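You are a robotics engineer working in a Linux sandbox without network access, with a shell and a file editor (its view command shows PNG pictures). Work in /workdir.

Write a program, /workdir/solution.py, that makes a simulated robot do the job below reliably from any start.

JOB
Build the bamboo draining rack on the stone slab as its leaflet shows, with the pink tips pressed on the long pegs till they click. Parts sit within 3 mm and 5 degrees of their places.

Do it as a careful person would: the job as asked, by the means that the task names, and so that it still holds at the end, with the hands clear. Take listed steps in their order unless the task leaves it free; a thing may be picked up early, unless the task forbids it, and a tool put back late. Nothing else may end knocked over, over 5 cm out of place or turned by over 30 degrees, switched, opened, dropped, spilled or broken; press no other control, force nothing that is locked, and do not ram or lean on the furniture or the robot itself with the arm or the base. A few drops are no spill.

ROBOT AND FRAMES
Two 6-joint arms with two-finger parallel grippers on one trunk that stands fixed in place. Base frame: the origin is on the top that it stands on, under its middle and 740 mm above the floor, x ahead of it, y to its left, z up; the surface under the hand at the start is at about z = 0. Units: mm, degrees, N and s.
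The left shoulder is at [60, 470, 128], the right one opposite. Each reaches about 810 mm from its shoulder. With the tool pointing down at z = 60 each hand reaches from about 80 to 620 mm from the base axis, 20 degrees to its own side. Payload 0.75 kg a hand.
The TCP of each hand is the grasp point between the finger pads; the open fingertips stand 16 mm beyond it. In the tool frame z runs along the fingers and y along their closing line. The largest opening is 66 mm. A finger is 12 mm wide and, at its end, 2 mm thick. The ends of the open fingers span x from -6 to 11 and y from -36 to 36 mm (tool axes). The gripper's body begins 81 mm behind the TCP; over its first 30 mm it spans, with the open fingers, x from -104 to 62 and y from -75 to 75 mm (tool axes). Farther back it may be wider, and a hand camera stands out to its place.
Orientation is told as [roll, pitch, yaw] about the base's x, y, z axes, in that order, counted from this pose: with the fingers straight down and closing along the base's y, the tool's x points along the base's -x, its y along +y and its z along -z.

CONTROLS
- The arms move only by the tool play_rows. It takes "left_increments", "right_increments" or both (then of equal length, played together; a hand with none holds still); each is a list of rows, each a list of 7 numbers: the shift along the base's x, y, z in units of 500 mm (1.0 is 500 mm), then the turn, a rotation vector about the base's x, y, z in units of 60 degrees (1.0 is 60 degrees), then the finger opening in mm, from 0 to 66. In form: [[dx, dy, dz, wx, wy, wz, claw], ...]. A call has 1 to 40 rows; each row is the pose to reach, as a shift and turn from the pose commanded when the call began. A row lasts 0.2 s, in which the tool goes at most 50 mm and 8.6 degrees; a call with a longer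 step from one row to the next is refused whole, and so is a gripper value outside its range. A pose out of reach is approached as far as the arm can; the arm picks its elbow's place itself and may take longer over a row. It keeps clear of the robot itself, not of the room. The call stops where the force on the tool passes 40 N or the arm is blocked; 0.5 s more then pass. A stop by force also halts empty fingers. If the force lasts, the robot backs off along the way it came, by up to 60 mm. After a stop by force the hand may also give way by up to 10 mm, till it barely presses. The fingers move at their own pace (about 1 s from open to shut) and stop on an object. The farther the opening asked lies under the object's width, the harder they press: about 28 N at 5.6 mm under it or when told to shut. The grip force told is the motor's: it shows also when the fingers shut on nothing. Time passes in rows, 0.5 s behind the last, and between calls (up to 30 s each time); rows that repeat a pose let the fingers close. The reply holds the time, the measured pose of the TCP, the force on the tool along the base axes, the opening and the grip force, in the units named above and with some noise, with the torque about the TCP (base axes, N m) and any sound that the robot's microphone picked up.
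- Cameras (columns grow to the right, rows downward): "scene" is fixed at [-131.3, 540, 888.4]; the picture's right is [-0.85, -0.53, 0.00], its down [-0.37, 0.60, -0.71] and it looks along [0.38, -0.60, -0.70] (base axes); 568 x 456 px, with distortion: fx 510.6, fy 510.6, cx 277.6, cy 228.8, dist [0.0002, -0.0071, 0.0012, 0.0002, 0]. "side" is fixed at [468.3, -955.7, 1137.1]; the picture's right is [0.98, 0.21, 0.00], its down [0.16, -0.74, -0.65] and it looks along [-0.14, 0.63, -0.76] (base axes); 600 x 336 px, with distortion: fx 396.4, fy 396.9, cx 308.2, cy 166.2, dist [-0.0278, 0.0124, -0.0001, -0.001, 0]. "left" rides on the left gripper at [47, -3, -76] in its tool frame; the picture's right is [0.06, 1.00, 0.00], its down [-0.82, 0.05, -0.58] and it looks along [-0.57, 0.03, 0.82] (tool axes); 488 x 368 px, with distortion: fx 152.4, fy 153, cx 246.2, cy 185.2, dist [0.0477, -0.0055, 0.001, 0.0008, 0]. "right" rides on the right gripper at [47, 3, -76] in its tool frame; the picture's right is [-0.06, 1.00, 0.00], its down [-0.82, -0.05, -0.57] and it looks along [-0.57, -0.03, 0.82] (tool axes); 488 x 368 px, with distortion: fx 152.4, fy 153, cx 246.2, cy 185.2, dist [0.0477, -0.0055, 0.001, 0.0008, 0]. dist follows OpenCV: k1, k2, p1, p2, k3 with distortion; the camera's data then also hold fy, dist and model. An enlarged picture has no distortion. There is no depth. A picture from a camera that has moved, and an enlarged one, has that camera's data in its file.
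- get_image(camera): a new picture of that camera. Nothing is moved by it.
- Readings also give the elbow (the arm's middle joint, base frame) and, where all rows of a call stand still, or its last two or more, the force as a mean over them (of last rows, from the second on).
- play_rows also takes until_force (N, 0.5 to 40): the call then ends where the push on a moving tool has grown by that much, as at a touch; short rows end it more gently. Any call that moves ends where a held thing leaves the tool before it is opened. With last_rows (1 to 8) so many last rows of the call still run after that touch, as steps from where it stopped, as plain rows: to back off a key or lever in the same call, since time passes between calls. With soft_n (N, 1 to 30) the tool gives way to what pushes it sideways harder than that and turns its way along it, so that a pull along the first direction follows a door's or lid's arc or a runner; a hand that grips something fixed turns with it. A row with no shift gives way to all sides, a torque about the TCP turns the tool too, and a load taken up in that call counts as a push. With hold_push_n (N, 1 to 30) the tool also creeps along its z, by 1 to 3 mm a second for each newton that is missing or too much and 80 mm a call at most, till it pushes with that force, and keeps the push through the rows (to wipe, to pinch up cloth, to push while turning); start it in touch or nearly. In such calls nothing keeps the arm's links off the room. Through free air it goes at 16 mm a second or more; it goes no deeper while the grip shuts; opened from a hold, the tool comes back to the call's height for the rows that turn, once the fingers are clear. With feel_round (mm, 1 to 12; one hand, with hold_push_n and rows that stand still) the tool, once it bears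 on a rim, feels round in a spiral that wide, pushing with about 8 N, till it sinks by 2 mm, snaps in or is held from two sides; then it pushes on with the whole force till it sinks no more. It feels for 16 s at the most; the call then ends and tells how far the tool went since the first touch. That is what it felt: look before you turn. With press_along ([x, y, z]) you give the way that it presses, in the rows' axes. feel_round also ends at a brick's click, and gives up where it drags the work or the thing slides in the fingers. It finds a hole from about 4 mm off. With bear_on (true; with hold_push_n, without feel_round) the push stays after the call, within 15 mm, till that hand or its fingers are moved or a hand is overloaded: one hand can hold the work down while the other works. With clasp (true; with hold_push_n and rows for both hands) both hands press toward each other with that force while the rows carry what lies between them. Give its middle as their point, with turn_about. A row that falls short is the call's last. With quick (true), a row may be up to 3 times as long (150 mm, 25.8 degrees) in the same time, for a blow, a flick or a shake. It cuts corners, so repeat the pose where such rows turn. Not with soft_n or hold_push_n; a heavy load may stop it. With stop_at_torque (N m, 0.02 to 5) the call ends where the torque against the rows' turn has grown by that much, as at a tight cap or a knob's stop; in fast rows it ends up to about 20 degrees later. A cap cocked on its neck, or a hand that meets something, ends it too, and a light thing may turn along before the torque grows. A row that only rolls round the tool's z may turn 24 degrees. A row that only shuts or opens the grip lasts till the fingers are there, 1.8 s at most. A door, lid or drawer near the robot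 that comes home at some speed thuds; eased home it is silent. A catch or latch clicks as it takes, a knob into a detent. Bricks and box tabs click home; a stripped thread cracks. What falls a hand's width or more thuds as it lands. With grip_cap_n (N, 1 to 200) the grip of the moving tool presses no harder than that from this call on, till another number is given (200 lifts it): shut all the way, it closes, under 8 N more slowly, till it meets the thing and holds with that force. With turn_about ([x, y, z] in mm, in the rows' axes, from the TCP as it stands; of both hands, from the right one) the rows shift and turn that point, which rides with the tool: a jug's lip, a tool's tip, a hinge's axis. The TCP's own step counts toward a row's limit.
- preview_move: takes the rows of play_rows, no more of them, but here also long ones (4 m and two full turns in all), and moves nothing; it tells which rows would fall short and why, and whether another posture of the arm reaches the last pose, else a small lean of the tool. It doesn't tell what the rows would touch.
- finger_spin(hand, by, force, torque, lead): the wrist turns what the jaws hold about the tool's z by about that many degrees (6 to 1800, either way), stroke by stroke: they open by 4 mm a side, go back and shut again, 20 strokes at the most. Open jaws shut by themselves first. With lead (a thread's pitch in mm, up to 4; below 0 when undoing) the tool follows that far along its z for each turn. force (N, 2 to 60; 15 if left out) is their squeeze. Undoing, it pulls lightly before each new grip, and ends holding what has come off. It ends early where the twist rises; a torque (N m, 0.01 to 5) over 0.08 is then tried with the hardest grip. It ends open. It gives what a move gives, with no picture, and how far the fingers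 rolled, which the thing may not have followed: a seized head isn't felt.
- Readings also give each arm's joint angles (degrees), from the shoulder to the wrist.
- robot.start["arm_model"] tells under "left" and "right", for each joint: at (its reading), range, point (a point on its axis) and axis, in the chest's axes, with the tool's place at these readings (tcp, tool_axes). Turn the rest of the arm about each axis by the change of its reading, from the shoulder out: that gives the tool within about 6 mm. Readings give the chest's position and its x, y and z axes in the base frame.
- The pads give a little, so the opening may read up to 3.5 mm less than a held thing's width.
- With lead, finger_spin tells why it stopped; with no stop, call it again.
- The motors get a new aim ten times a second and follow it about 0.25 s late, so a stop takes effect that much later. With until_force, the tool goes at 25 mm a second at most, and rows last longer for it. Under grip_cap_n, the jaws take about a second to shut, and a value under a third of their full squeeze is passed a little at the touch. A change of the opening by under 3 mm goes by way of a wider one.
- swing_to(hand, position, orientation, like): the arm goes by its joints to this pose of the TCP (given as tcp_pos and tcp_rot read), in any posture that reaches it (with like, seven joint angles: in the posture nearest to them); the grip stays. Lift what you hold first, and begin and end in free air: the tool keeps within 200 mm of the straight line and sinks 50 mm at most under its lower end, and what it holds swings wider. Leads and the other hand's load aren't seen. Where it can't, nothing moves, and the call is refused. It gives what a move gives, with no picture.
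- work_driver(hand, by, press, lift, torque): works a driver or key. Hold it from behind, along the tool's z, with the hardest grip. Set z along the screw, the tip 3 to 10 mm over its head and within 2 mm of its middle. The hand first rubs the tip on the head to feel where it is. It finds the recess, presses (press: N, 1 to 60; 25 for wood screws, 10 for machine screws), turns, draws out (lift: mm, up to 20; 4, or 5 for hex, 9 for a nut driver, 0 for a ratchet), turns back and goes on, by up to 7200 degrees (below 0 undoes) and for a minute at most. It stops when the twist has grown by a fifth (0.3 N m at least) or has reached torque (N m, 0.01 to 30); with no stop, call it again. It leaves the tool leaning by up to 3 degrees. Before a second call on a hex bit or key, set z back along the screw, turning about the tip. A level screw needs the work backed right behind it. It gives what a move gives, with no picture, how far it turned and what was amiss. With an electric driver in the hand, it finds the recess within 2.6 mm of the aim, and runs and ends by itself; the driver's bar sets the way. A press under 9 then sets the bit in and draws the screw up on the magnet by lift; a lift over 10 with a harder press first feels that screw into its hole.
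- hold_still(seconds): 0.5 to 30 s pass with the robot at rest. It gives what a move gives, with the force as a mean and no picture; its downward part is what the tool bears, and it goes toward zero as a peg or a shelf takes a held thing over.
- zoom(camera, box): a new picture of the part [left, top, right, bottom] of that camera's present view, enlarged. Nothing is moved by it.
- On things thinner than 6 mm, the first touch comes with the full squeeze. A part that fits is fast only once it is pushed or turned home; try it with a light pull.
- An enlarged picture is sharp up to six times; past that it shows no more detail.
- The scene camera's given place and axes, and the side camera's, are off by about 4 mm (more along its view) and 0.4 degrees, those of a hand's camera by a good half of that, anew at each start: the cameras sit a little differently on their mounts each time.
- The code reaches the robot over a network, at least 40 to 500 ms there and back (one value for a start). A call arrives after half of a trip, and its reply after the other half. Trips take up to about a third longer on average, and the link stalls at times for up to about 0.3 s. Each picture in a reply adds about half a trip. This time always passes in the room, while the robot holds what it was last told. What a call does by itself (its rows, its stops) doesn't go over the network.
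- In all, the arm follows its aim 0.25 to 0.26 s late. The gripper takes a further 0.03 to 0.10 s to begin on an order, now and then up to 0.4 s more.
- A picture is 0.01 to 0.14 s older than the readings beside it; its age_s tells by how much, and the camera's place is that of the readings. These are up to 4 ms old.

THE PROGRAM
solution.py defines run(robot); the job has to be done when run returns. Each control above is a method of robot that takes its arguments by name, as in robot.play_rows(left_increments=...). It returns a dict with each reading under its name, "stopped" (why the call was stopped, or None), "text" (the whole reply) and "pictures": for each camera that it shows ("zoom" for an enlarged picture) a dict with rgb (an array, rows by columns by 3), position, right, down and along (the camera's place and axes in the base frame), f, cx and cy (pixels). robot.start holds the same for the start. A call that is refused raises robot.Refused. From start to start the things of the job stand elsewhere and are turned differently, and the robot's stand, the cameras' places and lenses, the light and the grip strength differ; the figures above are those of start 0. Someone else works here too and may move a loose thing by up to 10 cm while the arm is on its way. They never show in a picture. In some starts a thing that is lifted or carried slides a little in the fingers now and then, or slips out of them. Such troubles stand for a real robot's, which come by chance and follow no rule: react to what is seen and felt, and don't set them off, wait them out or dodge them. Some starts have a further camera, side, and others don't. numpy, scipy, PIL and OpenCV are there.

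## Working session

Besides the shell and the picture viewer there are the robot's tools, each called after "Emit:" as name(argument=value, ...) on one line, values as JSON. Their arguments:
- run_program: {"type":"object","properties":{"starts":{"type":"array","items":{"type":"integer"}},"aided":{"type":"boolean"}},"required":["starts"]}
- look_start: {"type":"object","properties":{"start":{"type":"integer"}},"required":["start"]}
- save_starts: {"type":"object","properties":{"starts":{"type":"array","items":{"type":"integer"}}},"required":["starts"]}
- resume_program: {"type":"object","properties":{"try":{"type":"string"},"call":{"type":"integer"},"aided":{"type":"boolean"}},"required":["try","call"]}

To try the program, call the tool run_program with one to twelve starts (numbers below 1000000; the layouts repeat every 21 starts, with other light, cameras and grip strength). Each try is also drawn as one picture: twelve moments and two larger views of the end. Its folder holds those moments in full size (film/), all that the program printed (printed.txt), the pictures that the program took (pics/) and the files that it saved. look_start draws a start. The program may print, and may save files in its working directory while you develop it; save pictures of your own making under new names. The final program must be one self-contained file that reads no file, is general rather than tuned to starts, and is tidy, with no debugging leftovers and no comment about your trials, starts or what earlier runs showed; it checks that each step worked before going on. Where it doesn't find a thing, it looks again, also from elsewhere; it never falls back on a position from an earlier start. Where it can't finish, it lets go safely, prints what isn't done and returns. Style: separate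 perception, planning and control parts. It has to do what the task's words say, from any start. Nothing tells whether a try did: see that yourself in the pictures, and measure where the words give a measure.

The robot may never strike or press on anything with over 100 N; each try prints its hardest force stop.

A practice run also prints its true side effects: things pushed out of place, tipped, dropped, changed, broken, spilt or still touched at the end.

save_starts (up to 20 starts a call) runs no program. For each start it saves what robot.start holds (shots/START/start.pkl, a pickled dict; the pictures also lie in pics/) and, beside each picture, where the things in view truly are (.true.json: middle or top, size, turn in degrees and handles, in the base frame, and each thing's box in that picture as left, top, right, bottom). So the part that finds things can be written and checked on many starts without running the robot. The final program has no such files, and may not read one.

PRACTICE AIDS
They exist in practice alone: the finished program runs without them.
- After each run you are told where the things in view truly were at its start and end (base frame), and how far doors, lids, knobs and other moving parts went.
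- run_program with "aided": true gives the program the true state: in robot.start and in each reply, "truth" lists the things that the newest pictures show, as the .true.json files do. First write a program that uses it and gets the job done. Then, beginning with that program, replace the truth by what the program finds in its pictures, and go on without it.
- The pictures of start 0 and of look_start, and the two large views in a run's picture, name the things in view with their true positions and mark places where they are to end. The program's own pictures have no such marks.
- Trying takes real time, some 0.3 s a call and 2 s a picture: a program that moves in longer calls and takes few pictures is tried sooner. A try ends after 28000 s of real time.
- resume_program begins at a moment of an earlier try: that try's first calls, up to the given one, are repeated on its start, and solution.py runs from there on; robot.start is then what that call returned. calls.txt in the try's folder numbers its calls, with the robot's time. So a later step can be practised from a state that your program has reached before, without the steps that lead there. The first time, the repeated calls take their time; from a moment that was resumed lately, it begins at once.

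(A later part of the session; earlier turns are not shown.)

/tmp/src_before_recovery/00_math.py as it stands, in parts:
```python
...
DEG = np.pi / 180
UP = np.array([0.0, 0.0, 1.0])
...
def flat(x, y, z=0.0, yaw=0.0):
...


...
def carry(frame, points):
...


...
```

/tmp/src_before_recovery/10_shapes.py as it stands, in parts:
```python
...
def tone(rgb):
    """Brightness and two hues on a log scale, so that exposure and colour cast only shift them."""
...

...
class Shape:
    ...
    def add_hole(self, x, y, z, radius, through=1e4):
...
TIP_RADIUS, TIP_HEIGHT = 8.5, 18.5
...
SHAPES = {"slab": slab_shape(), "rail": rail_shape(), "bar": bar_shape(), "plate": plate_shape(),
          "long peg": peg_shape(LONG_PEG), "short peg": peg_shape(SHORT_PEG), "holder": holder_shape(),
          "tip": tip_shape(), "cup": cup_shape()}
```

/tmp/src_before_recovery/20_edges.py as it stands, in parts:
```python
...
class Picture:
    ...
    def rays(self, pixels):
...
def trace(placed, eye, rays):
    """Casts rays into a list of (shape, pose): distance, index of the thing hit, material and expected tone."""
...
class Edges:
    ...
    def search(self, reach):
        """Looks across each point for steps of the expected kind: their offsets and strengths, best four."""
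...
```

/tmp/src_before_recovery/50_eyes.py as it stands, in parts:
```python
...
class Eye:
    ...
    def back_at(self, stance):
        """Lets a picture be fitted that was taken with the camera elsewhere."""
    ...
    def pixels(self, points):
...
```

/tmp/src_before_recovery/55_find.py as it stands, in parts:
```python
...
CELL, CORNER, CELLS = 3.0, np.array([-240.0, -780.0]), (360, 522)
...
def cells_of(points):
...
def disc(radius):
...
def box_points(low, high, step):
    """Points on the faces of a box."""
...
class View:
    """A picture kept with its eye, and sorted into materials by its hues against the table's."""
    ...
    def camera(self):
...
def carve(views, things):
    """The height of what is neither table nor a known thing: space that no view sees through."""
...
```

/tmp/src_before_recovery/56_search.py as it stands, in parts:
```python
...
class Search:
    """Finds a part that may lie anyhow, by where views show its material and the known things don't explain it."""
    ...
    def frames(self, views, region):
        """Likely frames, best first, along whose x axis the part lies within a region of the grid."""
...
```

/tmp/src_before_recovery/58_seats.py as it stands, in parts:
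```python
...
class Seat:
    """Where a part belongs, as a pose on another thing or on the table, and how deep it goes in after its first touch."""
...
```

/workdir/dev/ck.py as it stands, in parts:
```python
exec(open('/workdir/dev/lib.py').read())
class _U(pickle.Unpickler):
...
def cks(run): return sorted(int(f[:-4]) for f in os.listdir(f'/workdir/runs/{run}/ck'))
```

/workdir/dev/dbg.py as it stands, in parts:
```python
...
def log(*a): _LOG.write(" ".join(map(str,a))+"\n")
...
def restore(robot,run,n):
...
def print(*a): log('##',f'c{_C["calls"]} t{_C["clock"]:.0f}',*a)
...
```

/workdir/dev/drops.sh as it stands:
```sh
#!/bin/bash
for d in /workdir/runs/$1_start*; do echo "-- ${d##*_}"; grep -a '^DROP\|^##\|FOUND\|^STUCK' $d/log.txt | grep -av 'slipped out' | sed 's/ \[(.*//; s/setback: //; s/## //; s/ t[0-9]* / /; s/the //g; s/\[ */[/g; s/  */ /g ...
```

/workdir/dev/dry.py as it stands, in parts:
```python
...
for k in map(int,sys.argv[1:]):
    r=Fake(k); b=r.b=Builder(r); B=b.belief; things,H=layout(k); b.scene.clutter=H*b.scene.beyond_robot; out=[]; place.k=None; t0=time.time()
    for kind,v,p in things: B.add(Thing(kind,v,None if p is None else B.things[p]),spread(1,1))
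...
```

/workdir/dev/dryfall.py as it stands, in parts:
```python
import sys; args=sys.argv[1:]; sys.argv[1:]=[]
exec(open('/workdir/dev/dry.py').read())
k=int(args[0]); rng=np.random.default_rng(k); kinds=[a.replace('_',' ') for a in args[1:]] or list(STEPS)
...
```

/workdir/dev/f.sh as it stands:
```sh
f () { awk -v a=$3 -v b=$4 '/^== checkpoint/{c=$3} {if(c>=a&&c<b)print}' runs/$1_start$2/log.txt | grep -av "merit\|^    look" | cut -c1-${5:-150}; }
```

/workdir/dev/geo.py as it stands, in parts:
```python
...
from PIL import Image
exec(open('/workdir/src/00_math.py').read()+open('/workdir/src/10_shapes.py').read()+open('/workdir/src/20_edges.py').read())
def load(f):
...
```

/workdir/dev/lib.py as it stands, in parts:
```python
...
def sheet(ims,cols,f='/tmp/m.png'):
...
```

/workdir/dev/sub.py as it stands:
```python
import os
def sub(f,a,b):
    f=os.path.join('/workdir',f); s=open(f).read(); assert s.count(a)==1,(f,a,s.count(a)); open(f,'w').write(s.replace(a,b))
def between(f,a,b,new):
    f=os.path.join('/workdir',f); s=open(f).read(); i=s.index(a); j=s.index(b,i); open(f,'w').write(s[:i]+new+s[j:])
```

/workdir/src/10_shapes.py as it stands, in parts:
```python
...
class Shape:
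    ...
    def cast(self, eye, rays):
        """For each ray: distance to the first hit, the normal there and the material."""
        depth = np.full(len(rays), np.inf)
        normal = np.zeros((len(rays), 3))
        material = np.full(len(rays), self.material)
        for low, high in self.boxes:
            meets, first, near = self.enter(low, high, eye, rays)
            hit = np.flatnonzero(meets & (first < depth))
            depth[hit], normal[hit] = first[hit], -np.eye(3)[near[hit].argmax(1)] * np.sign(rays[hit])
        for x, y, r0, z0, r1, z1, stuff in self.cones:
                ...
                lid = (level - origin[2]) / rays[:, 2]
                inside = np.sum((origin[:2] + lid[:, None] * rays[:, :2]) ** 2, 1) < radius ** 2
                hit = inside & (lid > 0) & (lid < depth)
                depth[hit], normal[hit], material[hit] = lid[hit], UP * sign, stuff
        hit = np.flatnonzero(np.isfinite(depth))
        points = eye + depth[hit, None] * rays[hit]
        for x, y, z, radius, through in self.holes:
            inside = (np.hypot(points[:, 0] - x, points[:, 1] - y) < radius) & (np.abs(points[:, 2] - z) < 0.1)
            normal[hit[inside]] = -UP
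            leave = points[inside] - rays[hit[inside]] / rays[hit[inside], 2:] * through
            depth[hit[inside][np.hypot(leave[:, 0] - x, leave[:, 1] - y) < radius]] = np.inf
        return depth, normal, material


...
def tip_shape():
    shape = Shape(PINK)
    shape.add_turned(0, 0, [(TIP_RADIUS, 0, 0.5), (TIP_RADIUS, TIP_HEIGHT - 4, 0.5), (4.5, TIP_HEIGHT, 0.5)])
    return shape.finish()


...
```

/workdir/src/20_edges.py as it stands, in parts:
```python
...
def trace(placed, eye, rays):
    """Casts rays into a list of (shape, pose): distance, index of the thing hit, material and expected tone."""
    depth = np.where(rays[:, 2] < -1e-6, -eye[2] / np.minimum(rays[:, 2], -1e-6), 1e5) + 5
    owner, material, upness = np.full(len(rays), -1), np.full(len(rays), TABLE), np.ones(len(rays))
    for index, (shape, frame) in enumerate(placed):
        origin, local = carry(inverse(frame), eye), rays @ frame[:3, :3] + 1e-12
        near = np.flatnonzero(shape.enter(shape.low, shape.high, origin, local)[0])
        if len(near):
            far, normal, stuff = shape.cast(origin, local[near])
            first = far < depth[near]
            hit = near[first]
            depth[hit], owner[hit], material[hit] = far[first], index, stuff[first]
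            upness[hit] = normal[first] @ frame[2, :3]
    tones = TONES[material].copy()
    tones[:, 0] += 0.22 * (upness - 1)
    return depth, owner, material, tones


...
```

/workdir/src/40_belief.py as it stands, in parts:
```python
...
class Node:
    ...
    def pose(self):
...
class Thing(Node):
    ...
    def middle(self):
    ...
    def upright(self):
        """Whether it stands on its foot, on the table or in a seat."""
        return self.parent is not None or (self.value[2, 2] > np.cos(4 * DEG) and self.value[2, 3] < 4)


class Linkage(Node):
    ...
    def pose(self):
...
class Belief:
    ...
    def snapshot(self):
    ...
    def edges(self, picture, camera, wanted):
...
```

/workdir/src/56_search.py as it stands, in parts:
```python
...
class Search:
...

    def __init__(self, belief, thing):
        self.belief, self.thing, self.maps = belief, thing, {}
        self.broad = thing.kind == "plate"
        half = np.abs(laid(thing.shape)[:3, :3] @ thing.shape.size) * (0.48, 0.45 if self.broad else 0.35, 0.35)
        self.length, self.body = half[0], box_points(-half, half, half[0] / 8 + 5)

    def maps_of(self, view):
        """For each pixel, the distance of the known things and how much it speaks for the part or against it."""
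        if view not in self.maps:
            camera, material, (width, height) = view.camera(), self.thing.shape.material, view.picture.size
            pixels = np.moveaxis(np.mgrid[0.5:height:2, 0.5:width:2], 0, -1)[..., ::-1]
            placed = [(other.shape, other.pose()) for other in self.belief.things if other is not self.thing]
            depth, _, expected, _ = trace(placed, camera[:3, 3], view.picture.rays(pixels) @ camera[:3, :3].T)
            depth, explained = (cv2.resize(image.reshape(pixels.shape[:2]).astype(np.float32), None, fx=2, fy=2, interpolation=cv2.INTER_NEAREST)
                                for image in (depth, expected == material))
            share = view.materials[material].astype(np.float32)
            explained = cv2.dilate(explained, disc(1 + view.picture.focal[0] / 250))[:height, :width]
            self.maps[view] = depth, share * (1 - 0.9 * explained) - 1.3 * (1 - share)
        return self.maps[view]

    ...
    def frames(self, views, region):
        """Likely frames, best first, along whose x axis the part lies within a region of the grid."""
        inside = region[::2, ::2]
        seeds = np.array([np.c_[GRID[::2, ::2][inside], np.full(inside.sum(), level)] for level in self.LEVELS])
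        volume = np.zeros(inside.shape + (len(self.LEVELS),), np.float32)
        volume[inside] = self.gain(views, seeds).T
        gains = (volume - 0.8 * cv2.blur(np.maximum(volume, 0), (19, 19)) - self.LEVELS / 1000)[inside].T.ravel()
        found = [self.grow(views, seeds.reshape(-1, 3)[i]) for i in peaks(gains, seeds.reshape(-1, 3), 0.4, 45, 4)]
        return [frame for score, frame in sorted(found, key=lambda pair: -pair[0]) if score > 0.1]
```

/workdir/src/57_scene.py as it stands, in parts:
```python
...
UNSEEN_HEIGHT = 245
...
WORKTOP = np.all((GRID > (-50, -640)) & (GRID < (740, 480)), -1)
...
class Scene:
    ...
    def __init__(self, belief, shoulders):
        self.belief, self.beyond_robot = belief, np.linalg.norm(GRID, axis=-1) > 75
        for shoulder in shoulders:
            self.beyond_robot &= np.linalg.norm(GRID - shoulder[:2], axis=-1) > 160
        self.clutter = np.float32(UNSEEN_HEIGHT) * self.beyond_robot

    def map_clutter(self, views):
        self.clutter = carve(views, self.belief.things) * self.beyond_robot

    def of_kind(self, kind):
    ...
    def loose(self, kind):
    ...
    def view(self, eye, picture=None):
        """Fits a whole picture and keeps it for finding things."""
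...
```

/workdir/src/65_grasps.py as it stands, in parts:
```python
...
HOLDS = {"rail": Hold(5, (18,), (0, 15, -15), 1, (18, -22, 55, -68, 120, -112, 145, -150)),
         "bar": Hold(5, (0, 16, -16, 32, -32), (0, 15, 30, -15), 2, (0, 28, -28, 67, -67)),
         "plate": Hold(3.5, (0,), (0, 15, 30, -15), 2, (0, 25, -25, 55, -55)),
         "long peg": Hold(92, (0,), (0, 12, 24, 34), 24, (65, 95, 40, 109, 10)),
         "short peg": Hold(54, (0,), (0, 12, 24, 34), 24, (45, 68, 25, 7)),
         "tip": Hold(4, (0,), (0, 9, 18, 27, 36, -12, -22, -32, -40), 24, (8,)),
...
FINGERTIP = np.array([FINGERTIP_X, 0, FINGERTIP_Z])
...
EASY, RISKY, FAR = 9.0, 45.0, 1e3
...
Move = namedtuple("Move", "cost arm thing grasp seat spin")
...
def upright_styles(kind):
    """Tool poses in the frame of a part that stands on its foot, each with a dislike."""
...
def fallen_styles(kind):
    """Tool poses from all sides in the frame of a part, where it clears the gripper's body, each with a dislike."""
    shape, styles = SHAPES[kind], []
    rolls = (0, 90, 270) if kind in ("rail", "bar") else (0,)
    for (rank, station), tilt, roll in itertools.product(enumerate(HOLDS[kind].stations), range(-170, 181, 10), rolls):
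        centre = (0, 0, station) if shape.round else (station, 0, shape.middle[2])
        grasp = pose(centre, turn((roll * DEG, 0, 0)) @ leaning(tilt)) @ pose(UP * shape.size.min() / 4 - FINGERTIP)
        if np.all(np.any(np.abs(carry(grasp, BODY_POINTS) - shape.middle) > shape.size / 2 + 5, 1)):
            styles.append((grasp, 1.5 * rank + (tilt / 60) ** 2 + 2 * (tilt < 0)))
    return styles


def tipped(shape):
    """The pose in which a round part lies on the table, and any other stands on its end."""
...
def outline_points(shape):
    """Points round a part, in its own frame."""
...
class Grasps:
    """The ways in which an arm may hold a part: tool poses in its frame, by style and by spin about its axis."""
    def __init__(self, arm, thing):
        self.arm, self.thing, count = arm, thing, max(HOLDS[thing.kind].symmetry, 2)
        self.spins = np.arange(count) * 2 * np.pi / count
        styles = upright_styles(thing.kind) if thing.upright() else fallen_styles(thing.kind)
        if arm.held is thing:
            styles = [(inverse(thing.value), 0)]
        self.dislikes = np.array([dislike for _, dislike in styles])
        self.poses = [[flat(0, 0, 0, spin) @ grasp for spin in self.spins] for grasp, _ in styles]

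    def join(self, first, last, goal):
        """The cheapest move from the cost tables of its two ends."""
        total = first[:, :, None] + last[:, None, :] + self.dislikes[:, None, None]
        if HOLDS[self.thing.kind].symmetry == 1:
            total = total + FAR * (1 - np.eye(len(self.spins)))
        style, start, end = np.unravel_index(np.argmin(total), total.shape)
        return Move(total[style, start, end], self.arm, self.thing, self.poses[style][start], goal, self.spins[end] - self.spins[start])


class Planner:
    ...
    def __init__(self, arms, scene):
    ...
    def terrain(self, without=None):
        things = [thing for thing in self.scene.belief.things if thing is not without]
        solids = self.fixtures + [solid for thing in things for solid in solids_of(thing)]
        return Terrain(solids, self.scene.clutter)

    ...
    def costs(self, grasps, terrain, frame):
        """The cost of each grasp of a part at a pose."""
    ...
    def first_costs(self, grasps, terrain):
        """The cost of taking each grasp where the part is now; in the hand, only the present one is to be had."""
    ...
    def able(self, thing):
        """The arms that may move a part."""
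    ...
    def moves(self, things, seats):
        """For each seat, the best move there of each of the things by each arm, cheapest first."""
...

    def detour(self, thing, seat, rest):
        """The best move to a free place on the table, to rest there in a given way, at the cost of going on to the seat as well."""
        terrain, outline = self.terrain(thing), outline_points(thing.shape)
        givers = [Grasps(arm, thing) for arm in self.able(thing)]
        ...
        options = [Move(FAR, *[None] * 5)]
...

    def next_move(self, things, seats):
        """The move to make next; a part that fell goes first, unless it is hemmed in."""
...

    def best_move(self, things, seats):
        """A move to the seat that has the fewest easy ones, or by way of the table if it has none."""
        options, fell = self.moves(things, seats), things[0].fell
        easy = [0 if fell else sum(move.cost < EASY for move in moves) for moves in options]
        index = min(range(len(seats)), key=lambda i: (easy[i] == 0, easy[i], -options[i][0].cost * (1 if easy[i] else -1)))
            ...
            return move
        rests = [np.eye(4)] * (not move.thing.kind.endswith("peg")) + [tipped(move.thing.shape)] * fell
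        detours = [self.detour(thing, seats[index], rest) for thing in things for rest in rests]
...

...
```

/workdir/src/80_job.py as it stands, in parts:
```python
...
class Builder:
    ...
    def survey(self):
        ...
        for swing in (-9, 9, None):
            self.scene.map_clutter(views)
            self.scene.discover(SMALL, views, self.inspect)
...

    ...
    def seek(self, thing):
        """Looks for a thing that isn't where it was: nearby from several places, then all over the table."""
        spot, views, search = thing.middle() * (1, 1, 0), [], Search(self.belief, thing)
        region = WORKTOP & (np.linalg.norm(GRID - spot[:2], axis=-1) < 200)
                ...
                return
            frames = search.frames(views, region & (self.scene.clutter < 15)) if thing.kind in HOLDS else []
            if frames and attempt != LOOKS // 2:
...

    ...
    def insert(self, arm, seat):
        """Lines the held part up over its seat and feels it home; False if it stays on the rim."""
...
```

View /tmp/m.png

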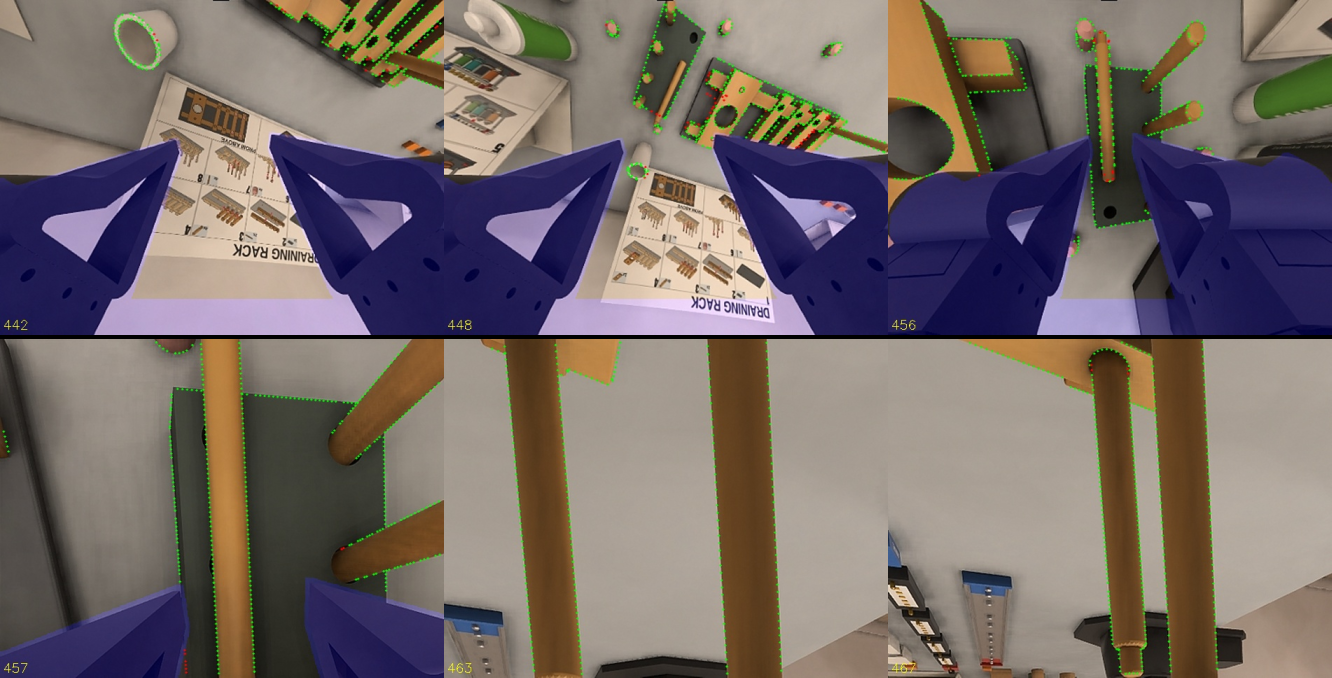

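```bash
cd /workdir; cat dev/ck.py; cat > dev/sk.py <<'EOF'
exec(open('/workdir/dev/lib.py').read())
class _U(pickle.Unpickler):
    def persistent_load(s,p): return {'none':lambda:None,'robot':lambda:None,'shape':lambda:SHAPES[p[1]],'cls':lambda:globals()[p[1]]}[p[0]]()
def load(f):
    b,t,was,vs,tr=_U(open(f,'rb')).load(); views=[]
    for eye,p,stance,table in vs:
        p.rgb=cv2.imdecode(np.frombuffer(p.rgb,np.uint8),1); p.smooth=cv2.GaussianBlur(p.rgb.astype(np.float32),(0,0),.7); p.tones=tone(p.smooth)
        with eye.back_at(stance): views.append(View(eye,p,table))
    return b,t,was,views,tr
def cases(run,kind=None):
    import re
    out=[]
    for d in sorted(glob.glob(f'/workdir/runs/{run}_start*'),key=lambda d:int(d.split('start')[-1])):
        kinds=re.findall(r'^SEEK ([a-z ]+) \[',open(d+'/log.txt').read(),re.M)
        for k,f in zip(kinds,sorted(glob.glob(d+'/seek/*.pkl'),key=lambda f:int(f.split('/')[-1][:-4]))):
            if kind in (None,k): out.append((d.split('start')[-1]+'/'+f.split('/')[-1][:-4],k,f))
    return out
def draw(b,t,v,size=260,crop=True,label=''):
    im=v.picture.rgb; px=v.pixels(carry(t.pose(),box_points(t.shape.low,t.shape.high,1e3)))[0]
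    c=(px.min(0)+px.max(0))/2; h=min(max(np.ptp(px,axis=0).max()*.6,25),250)
    if not crop: c,h=v.picture.size/2,v.picture.size[0]/2
    k=size/2/h; M=np.array([[k,0,size/2-k*c[0]],[0,k,size/2-k*c[1]]]); im=cv2.warpAffine(im,M,(size,size if crop else size*3//4+0),flags=cv2.INTER_CUBIC) if crop else cv2.resize(im,None,fx=k,fy=k,interpolation=cv2.INTER_AREA)
    if not crop: M=np.array([[k,0,0],[0,k,0]])
    snap=b.belief.snapshot()
    with v.eye.back_at(v.stance): e=b.belief.edges(v.picture,v.eye.node,[t])
    b.belief.restore(snap)
    if len(e):
        off,st=e.search(4); met=np.any((st>0)&(np.abs(off)<.4+2.2*e.noise[:,None]),1)
        for p,ok in zip(e.pixels@M[:,:2].T+M[:,2],met): cv2.circle(im,tuple((p*16).astype(int)),14,(0,255,0) if ok else (255,0,0),-1,cv2.LINE_AA,4)
    cv2.putText(im,label,(2,12),0,.45,(255,255,0)); return im
EOF
cat > /tmp/s1.py <<'EOF'
exec(open('/workdir/dev/sk.py').read())
ims=[]
for name,k,f in cases('030','tip'):
    b,t,was,views,tr=load(f); zs=[v for v in views if v.picture.focal[0]>200][-3:]
    ims+=[draw(b,t,v,170,label=name) for v in zs]+[np.zeros((2,2,3),np.uint8)]*(3-len(zs))
sheet(ims,6)
EOF
python3 /tmp/s1.py
```

```text
exec(open('/workdir/dev/lib.py').read())
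class _U(pickle.Unpickler):
    def persistent_load(s,p): return {'none':lambda:None,'robot':lambda:None,'shape':lambda:SHAPES[p[1]],'cls':lambda:globals()[p[1]]}[p[0]]()
def load(run,n): return _U(open(f'/workdir/runs/{run}/ck/{n}.pkl','rb')).load()
def cks(run): return sorted(int(f[:-4]) for f in os.listdir(f'/workdir/runs/{run}/ck'))
```

View /tmp/m.png

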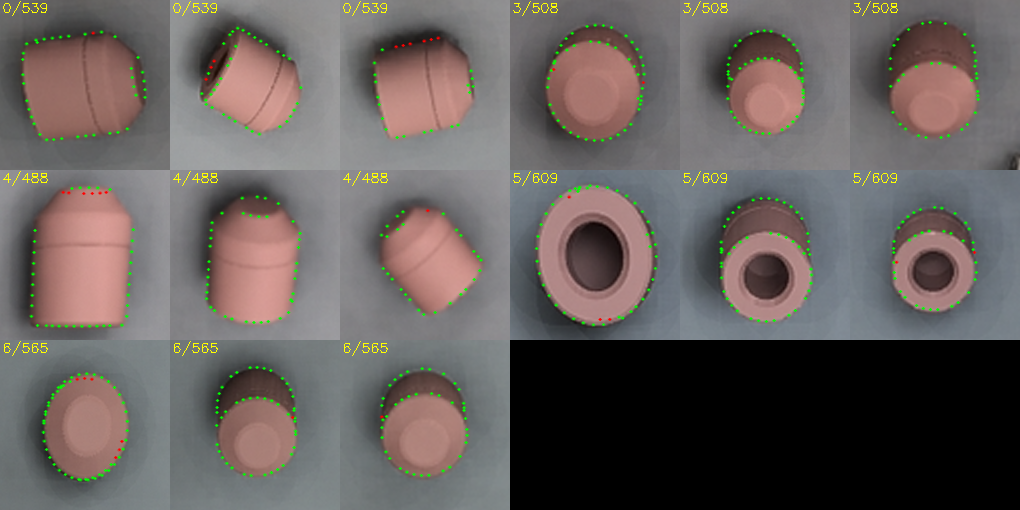

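```bash
cd /workdir; cat > /tmp/s1.py <<'EOF'
exec(open('/workdir/dev/sk.py').read())
ims=[]
for name,k,f in cases('030','long peg')+cases('030','short peg'):
    b,t,was,views,tr=load(f); zs=[v for v in views if v.picture.focal[0]>200][-3:]
    lost=np.allclose(was[:3,3],t.pose()[:3,3],atol=8)
    ims+=[draw(b,t,v,240,crop=not lost,label=name) for v in zs]+[np.zeros((2,2,3),np.uint8)]*(3-len(zs))
sheet(ims,6)
EOF
python3 /tmp/s1.py
```

```text
(no output)
```

View /tmp/m.png

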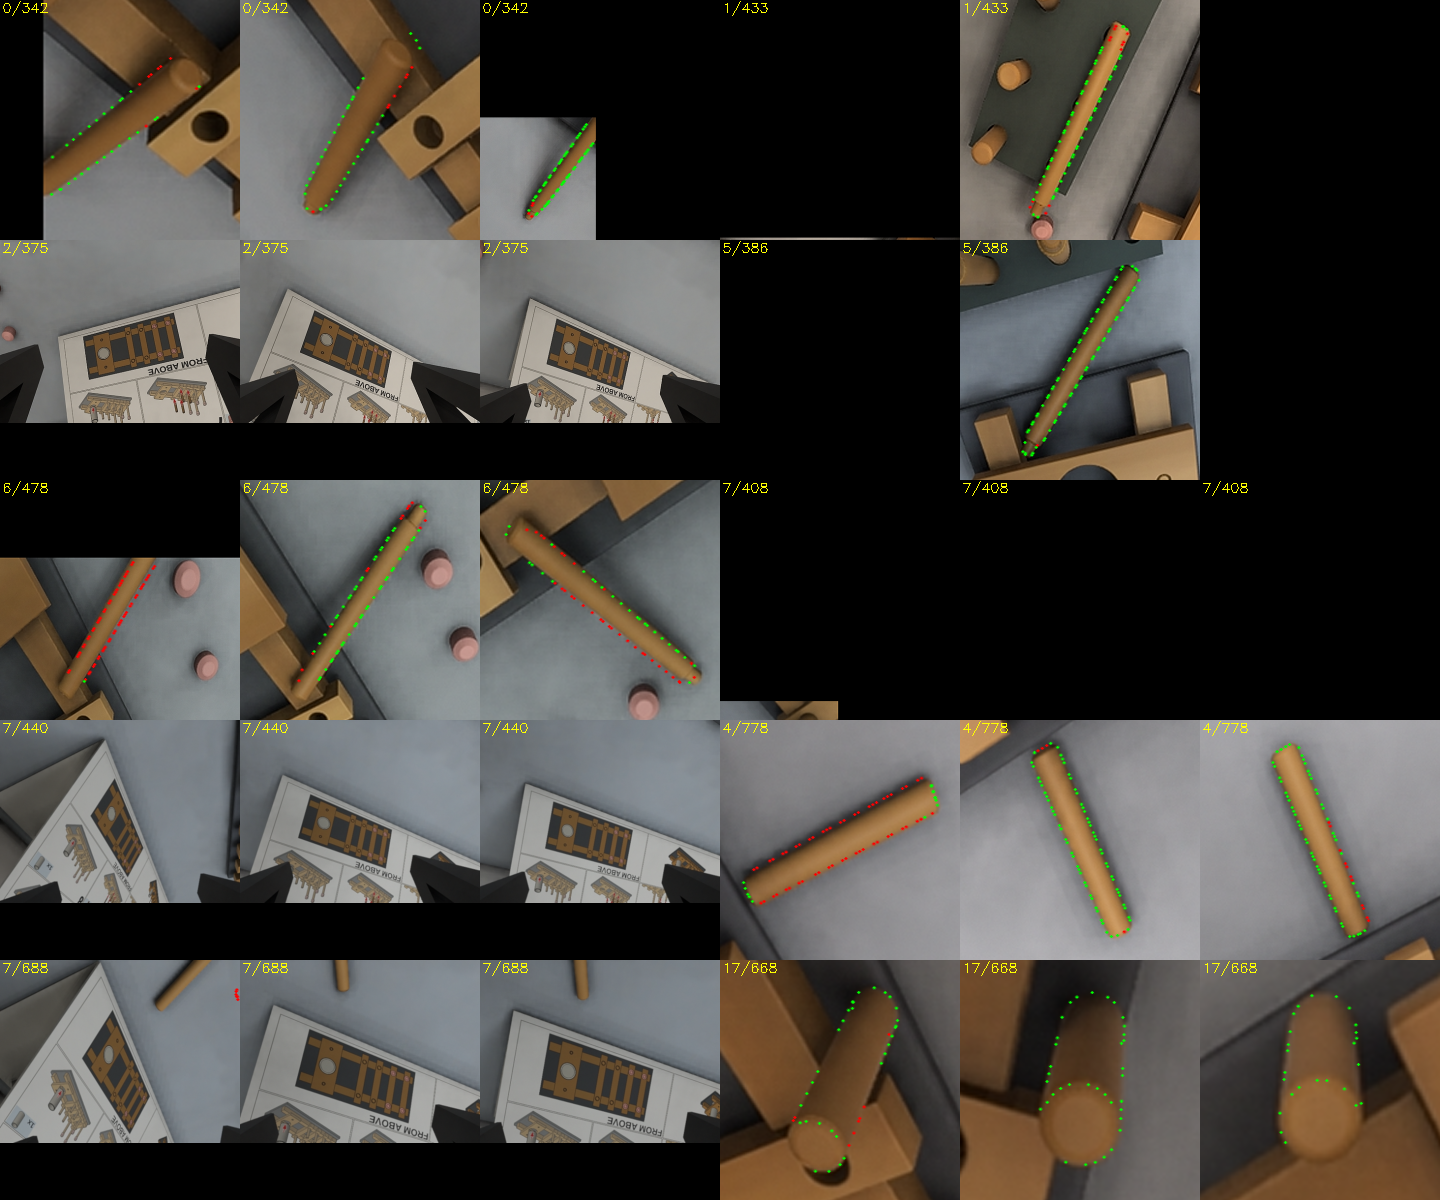

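```bash
cd /workdir; cat > /tmp/s1.py <<'EOF'
exec(open('/workdir/dev/sk.py').read())
ims=[]
for name,k,f in cases('030','cup'):
    b,t,was,views,tr=load(f)
    if len(views)>5: ims+=[draw(b,t,v,330,crop=False,label=name) for v in (views[0],views[3],views[8],views[-1])]
sheet(ims,4)
EOF
python3 /tmp/s1.py; for s in 0 3 5; do awk '/SEEK cup/{p=1} p' runs/030_start$s/log.txt | grep -a 'frames\|merit' | sed -n '1p;3,5p' | cut -c1-150; done
```

```text
   frames 0.7s [ 559. -111.   29.][-0.8 -0.6 -0. ]
   frames 3.3s [ 561. -110.   17.][ 0.6  0.8 -0. ] [ 549. -113.   36.][-0.5 -0.8  0. ] [ 541. -140.   30.][0.7 0.7 0.2]
   merit cup [ 560.51 -110.17   16.6 ] [-1.  0. -0.] [0.08 0.27]
   merit cup [ 560.51 -110.17   16.6 ] [-1.  0.  0.] [0.1  0.27]
   frames 1.0s [-105. -122.   22.][-0.8  0.5 -0.1]
   frames 3.4s [-131. -170.   14.][-1.  -0.1  0. ] [-128. -154.   22.][0.9 0.1 0.4] [ -21. -204.  146.][0.2 0.2 1. ]
   merit cup [-110.44 -174.5    16.27] [-0.98 -0.   -0.18] [0.22 0.04]
   merit cup [-115.16 -170.11   22.81] [-1.    0.    0.06] [0.22 0.04]
   frames 0.7s [ 503. -620.   12.][-0.4 -0.9  0. ] [ 807. -460.   14.][-1.   0.1  0. ] [ 804. -292.   14.][-1.  -0.2  0. ]
   frames 2.4s [ 476. -611.   44.][-0.3  1.   0. ] [ 486. -611.   22.][-0.2  1.  -0.1] [ 488. -611.   36.][-0.1  1.   0.1]
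   merit cup [ 483.12 -616.26   47.83] [-1.    0.    0.02] [ 0.2  -0.15]
   merit cup [ 478.74 -612.74   43.54] [-1.   -0.    0.05] [ 0.12 -0.08]
```

View /tmp/m.png

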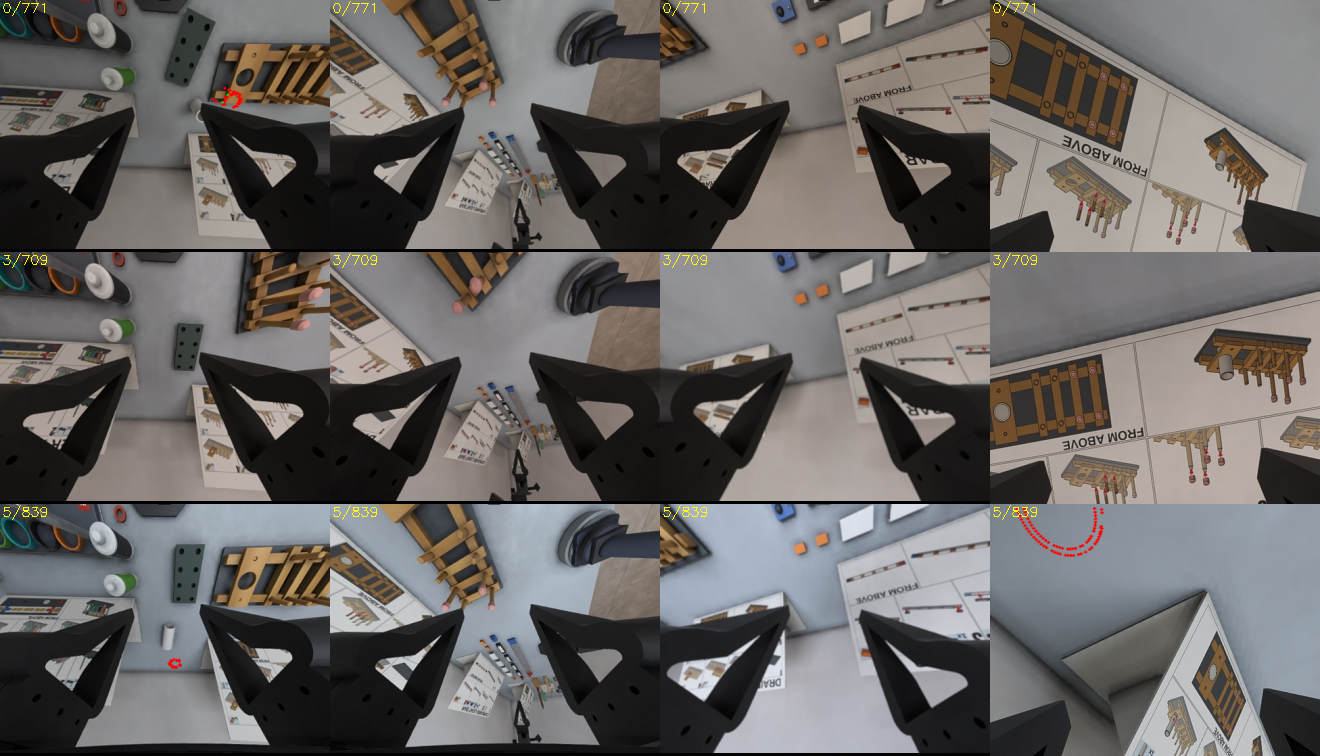

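```bash
cd /workdir; . dev/f.sh; f 030 8 205 266 170 | grep -av 'glide\|lower' | head -24; f 030 2 344 349 | head; cat > /tmp/s2.py <<'EOF'
exec(open('/workdir/dev/ck.py').read())
ims=[]
for run,n,kind in (('030_start2',348,'plate'),('030_start8',266,'bar')):
    b=load(run,min(cks(run),key=lambda c:abs(c-n))); t=b.scene.loose(kind)[0]; print(t.pose()[:3], t.upright(), [a.held for a in b.arms])
    terr=b.planner.terrain(t); im=cv2.applyColorMap(np.clip(terr.grown[0]*4,0,255).astype(np.uint8),cv2.COLORMAP_JET)[...,::-1].copy()
    r,c=cells_of(carry(t.pose(),outline_points(t.shape))); im[r,c]=255; r,c=cells_of(t.middle()); ims.append(cv2.resize(im[r-60:r+60,c-60:c+60][::-1,::-1],None,fx=3,fy=3,interpolation=0))
    seats=[s for s in b.seats[kind] if s.part is None]
    for a in b.arms:
        g=Grasps(a,t); print(a.side,b.planner.first_costs(g,terr).min(),b.planner.costs(g,terr,seats[0].pose()).min())
    print(b.planner.next_move([t],seats)[:1])
sheet(ims,2)
EOF
python3 /tmp/s2.py
```

```text
== checkpoint 211 bar
PICK c213 t407 left bar at [237. 172.   0.] cost 7.4 tilt 15 yaw -63 spin 0 aside 0 at [-16.   0.   5.] tool [-0.26  0.   -0.97]
  held [-0.89 -0.   -1.23 -0.   -0.2  -0.  ] w19.1 F[-0.  1. -0.] off[-0.04  0.61 -1.44]
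   SIGHT3 bar 0.83 slid [-0.32  0.03  0.06  0.09  0.06  0.21]
 INSERT [-45.   0.  24.] stretch 0.97 w19.1 F[-2.  9. -2.] err[ 1.79  1.68 34.78 -0.09  0.27  0.35]
   SIGHT2 bar 0.89 slid [ 0.03 -0.01 -0.01 -0.01 -0.03  0.04]
  inserted True w19.1 F[-2.  4.  4.] err[ 0.26  0.53 -0.4   0.1   0.11 -0.01]
  released
  RESULT bar [ 0.12 -0.01  0.01  0.22  0.09 -0.05] true-belief [-0.03 -5.13] z[24.0, 44.0]
== checkpoint 238 bar
PICK c240 t479 left bar at [134. 218.  -0.] cost 1.9 tilt 0 yaw -59 spin 180 aside 0 at [0. 0. 5.] tool [ 0.  0. -1.]
  held [-0.22  0.   -1.51  0.   -0.2  -0.  ] w19.1 F[ 0. -1. -0.] off[ 0.03  0.34 -1.58]
   SIGHT3 bar 0.98 slid [-0.27  0.04  0.32 -0.06 -0.25  0.08]
 INSERT [-90.   0.  24.] stretch 0.92 w19.1 F[ 0. -2.  1.] err[ 1.85  3.06 37.82  0.85  0.16 -0.16]
   SIGHT2 bar 0.95 slid [ 0.02  0.01  0.08 -0.04 -0.11 -0.01]
  inserted True w19.1 F[ 2. -2.  4.] err[-0.38 -1.    0.12  0.08  0.15 -0.02]
  released
  RESULT bar [-0.47  0.02  0.18 -0.01  0.06 -0.01] true-belief [-0.27 -4.63] z[24.0, 44.0]
== checkpoint 264 bar
  recover w30.1 F[ 1.  1. -2.] off[ -0.2    1.47 -11.61]
## c264 t538 setback: no arm can bring a bar to its place
== checkpoint 265 bar
  recover w30.1 F[-1.  3.  0.] off[-0.55 -0.9   4.92]
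## c265 t554 setback: no arm can bring a bar to its place
== checkpoint 347 plate
  recover w66.0 F[-1.  5. -2.] off[-0.5   1.12  1.95]
## c347 t612 setback: no arm can bring a plate to its place
== checkpoint 348 plate
  recover w66.0 F[0. 1. 0.] off[0.42 0.13 0.22]
## c348 t620 setback: no arm can bring a plate to its place
[[ -1.     0.06  -0.   203.82]
 [ -0.06  -1.     0.02  62.99]
 [ -0.     0.02   1.    -0.58]] True [None, None]
right 47.668040864118986 0.07358648403488935
left 47.72715536113251 1000.0
(np.float64(49.3760537613588),)
[[ -0.44   0.9    0.01 342.67]
 [  0.9    0.44   0.    81.77]
 [ -0.     0.01  -1.    19.83]] False [None, None]
right 0.8984874265598408 1.3563130640777494
left 0.025029417899299876 1.3800817716265505
(np.float64(94.92656345338783),)
```

View /tmp/m.png

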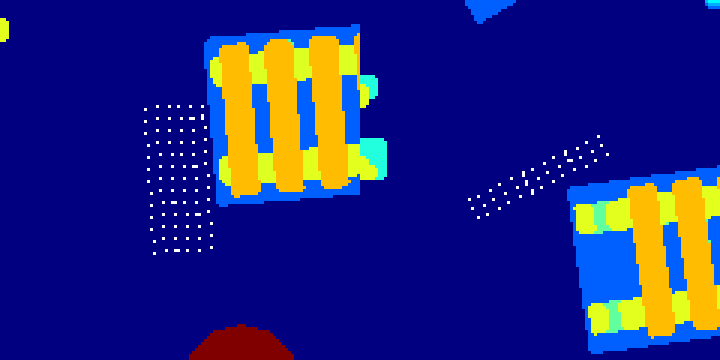

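```bash
cd /workdir; cat > /tmp/e4.py <<'EOF'
import sys; sys.path.insert(0,'/workdir/dev')
from sub import *
f='src/65_grasps.py'
between(f,'    def detour(','    def next_move(','''    def rests(self, terrain, shape, rest, arms, spins):
        """Free poses on the table for a part that rests in a given way, those first that the arms reach best."""
        spots = np.mgrid[90:560:20, -440:441:20].reshape(2, -1).T
        distances = np.linalg.norm(spots[:, None] - [arm.chain.shoulder[:2] for arm in arms], axis=2)
        for x, y in spots[np.argsort(np.abs(distances - 380).max(1))][:400]:
            for yaw in range(0, 360 // min(spins, 12), 30):
                frame = flat(x, y, 0, yaw * DEG) @ rest
                depths = terrain.depths(carry(frame, outline_points(shape)))
                if depths[-2] < 1:
                    yield frame, 1.5 * (depths[-1] > 1)

    def detour(self, thing, seat, rest):
        """The best move to a free place on the table, to rest there in a given way, at the cost of going on to the seat as well."""
        terrain, resting = self.terrain(thing), Thing(thing.kind, rest)
        givers = [(grasps, self.first_costs(grasps, terrain)) for grasps in (Grasps(arm, thing) for arm in self.able(thing))]
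        takers = [(grasps, self.costs(grasps, terrain, seat.pose())) for grasps in (Grasps(arm, resting) for arm in self.arms)]
        pairs = [(giver.least(first) + taker.least(last), giver, first, taker, last) for giver, first in givers for taker, last in takers]
        best, spins = Move(FAR, *[None] * 5), HOLDS[thing.kind].symmetry if resting.upright() else 1
        for least, giver, first, taker, last in sorted(pairs, key=lambda pair: pair[0]):
            if least + EASY > min(best.cost, RISKY + EASY):
                break
            for frame, cramped in itertools.islice(self.rests(terrain, thing.shape, rest, (giver.arm, taker.arm), spins), 30):
                move = giver.join(first, self.costs(giver, terrain, frame), Seat(thing.kind, None, frame, 0))
                if move.cost < best.cost:
                    onward = taker.join(self.costs(taker, terrain, frame), last, seat)
                    best = min(best, move._replace(cost=move.cost + onward.cost + cramped), key=lambda option: option.cost)
        return best

''')
sub(f,'''    def join(self, first''','''    def least(self, costs):
        return np.min(costs + self.dislikes[:, None])

    def join(self, first''')
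sub(f,'''        styles = upright_styles(thing.kind) if thing.upright() else fallen_styles(thing.kind)
''','''        styles = upright_styles(thing.kind) * thing.upright() + fallen_styles(thing.kind) * (thing.awkward or not thing.upright())
''')
sub(f,'styles.append((grasp, 1.5 * rank','styles.append((grasp, 2 + 1.5 * rank')
import re
for g in ('src/65_grasps.py','src/80_job.py','src/40_belief.py','dev/dryfall.py'):
    s=open('/workdir/'+g).read(); s=s.replace('.fell','.awkward'); open('/workdir/'+g,'w').write(s)
sub(f,'options, fell = self.moves(things, seats)','options, awkward = self.moves(things, seats)')
sub(f,'0 if fell else','0 if awkward else')
sub(f,'[tipped(move.thing.shape)] * fell','[tipped(move.thing.shape)] * awkward')
sub('src/40_belief.py','return self.parent is not None or (self.value[2, 2] > np.cos(4 * DEG) and self.value[2, 3] < 4)','return self.parent is not None or bool(self.value[2, 2] > np.cos(4 * DEG) and self.value[2, 3] < 4)')
EOF
python3 /tmp/e4.py; cat >> dev/ck.py <<'EOF'
_load0=load
def load(run,n):
    b=_load0(run,min(cks(run),key=lambda c:abs(c-n)))
    for t in b.belief.things: t.awkward=getattr(t,'awkward',getattr(t,'fell',False))
    return b
EOF
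cat > /tmp/s2.py <<'EOF'
exec(open('/workdir/dev/ck.py').read())
for run,n,kind in (('030_start2',348,'plate'),('030_start8',266,'bar')):
    b=load(run,n); t=b.scene.loose(kind)[0]; t0=time.time()
    seats=[s for s in b.seats[kind] if s.part is None]
    m=b.planner.next_move([t],seats); print(m.cost,m.arm.side,m.seat.base,m.seat.frame[:3,3],carry(m.grasp,FINGERTIP),(t.pose()@m.grasp)[2,:3],time.time()-t0)
EOF
python3 /tmp/s2.py
```

```text
8.036851066004454 right <__main__.Thing object at 0x7f00f98deba0> [95.  0. 38.] [55.61  0.    3.55] [-0.17  0.02 -0.98] 0.44919872283935547
14.825082591672134 left None [200. 120.  72.] [-2.5   0.   14.33] [ 0.5  -0.01 -0.87] 20.807093858718872
```

```bash
cd /workdir; cat > /tmp/e5.py <<'EOF'
import sys; sys.path.insert(0,'/workdir/dev')
from sub import *
f='src/56_search.py'
sub(f,'''    def __init__(self, belief, thing):
        self.belief, self.thing, self.maps = belief, thing, {}
''','''    def __init__(self, scene, thing):
        self.belief, self.thing, self.maps = scene.belief, thing, {}
        self.clutter = cv2.dilate(np.where(WORKTOP, scene.strangers, 1).astype(np.float32), disc(2))
''')
sub(f,'''    def maps_of(self, view):''','''    def stopped(self, eye, rays):
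        """Which rays meet things that stood there all along, or pass beside the table."""
        heights = np.arange(0, eye[2], 14)
        points = eye[:2] + rays[:, None, :2] * ((heights - eye[2]) / np.minimum(rays[:, 2:], -0.01))[..., None]
        return np.any(self.clutter[cells_of(points)] > heights, 1)

    def maps_of(self, view):''')
between(f,'            depth, _, expected, _ = trace','            share = view','''            rays = view.picture.rays(pixels) @ camera[:3, :3].T
            depth, owner, expected, _ = trace(placed, camera[:3, 3], rays)
            depth, explained = (cv2.resize(image.reshape(pixels.shape[:2]).astype(np.float32), None, fx=2, fy=2, interpolation=cv2.INTER_NEAREST)
                                for image in (depth, (expected == material) | ((owner < 0) & self.stopped(camera[:3, 3], rays))))
''')
sub(f,'''        inside = region[::2, ::2]
''','''        inside = (region & (self.clutter < 15))[::2, ::2]
''')
f='src/57_scene.py'
sub(f,'''        self.clutter = np.float32(UNSEEN_HEIGHT) * self.beyond_robot

    def map_clutter(self, views):
        self.clutter = carve(views, self.belief.things) * self.beyond_robot
''','''        self.strangers = np.full(CELLS, UNSEEN_HEIGHT, np.float32)

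    def clutter(self):
        """The heights of what is neither a known thing nor the robot."""
        return self.strangers * self.beyond_robot
''')
sub('src/65_grasps.py','self.scene.clutter)','self.scene.clutter())')
s=open('/workdir/src/80_job.py').read().replace('self.scene.map_clutter(views)','self.scene.strangers = carve(views, self.belief.things)').replace('Search(self.belief, thing)','Search(self.scene, thing)').replace('region & (self.scene.clutter < 15)','region'); open('/workdir/src/80_job.py','w').write(s)
sub('dev/dry.py','b.scene.clutter=H*b.scene.beyond_robot','b.scene.strangers=H')
sub('dev/dryfall.py','b.scene.clutter=H*b.scene.beyond_robot','b.scene.strangers=H')
sub('src/10_shapes.py','normal[hit[inside]] = -UP','normal[hit[inside]] = 0')
sub('src/10_shapes.py','"""For each ray: distance to the first hit, the normal there and the material."""','"""For each ray: distance to the first hit, the normal there (none in a hole) and the material."""')
sub('src/20_edges.py','upness[hit] = normal[first] @ frame[2, :3]','upness[hit] = np.where(normal[first].any(1), normal[first] @ frame[2, :3], -1)')
sub('src/10_shapes.py','''(4.5, TIP_HEIGHT, 0.5)])
''','''(4.5, TIP_HEIGHT, 0.5)])
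    shape.add_hole(0, 0, 0, 4.6)
''')
EOF
python3 /tmp/e5.py
for f in dev/ck.py dev/sk.py; do cat >> $f <<'EOF'
def _old(b):
    if 'clutter' in b.scene.__dict__: b.scene.strangers=b.scene.__dict__.pop('clutter')
    for t in b.belief.things: t.awkward=getattr(t,'awkward',getattr(t,'fell',False))
_load1=load
def load(*a):
    r=_load1(*a); _old(r[0] if isinstance(r,tuple) else r); return r
EOF
done
cat > /tmp/s3.py <<'EOF'
exec(open('/workdir/dev/sk.py').read())
ims=[]
for name,k,f in cases('030'):
    if name not in ('2/375','7/440','7/688','0/771','5/839','3/709'): continue
    b,t,was,views,tr=load(f); t0=time.time(); S=Search(b.scene,t); views=views[:13]
    _g=S.grow; sc=[]
    S.grow=lambda v,s:(sc.append(_g(v,s)),sc[-1])[1]
    S.frames(views,WORKTOP); print(name,k,[x for x in tr if x[2]>20],*[f'{s:.2f}{fr[:3,3].round()}{fr[:3,0].round(1)}' for s,fr in sc],f'{time.time()-t0:.0f}s')
    if k=='cup':
        for v in (views[0],views[5]): ims+=[v.picture.rgb[:230],np.dstack([np.clip(S.maps_of(v)[1][:230]*110+145,0,255).astype(np.uint8)]*3)]
sheet([cv2.resize(i,None,fx=.7,fy=.7) for i in ims],4)
EOF
python3 /tmp/s3.py
```

```text
0/771 cup [] 4.07[ 386. -339.   60.][-0. -0.  1.] 3.97[ 385. -340.   62.][-0.1  0.   1. ] 0.46[443. 404. -32.][-0. -0.  1.] 1.94[510. 390.  50.][-0.3 -0.   1. ] 10s
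2/375 long peg [([316.0, -91.0, 50.0], 9.0, 90)] 0.74[271. -86.  50.][1.  0.1 0. ] 0.37[256.  -1.  48.][ 1.   0.  -0.1] 0.77[ 329. -210.   45.][ 0.1 -1.   0. ] 0.85[314. -74.  53.][-0.1  1.   0.1] 5s
3/709 cup [] 0.42[ 557. -187.  -32.][-0.9 -0.   0.4] 0.06[ 284. -180.  -66.][-0.  0.  1.] 1.78[ 157. -158.  100.][ 0. -0.  1.] 0.08[ -13. -163.  -82.][0. 0. 1.] 9s
5/839 cup [] 6.40[ 513. -440.   21.][ 1.  -0.1 -0.2] 6.42[ 513. -440.   22.][ 1.  -0.1 -0.2] 6.41[ 515. -440.   22.][-1.   0.1  0.1] 6.43[ 513. -440.   22.][-1.   0.1  0.1] 11s
7/440 long peg [([344.0, -186.0, 56.0], 19.0, 97)] 1.11[ 350. -188.   56.][ 0.1 -1.   0.1] 1.13[ 349. -189.   56.][ 0.2 -1.   0.1] 1.12[ 350. -187.   56.][ 0.1 -1.   0.1] 0.87[303. -90.  52.][ 1. -0.  0.] 7s
7/688 short peg [([455.0, -282.0, 6.0], -63.0, 90)] 3.04[ 464. -282.    5.][-0.9 -0.4  0.1] 3.06[ 466. -280.    1.][-0.9 -0.4  0.1] 0.80[ 341. -241.   61.][-0.1  0.9  0.5] 0.25[ 263. -199.   43.][-0.1  1.   0.1] 4s
```

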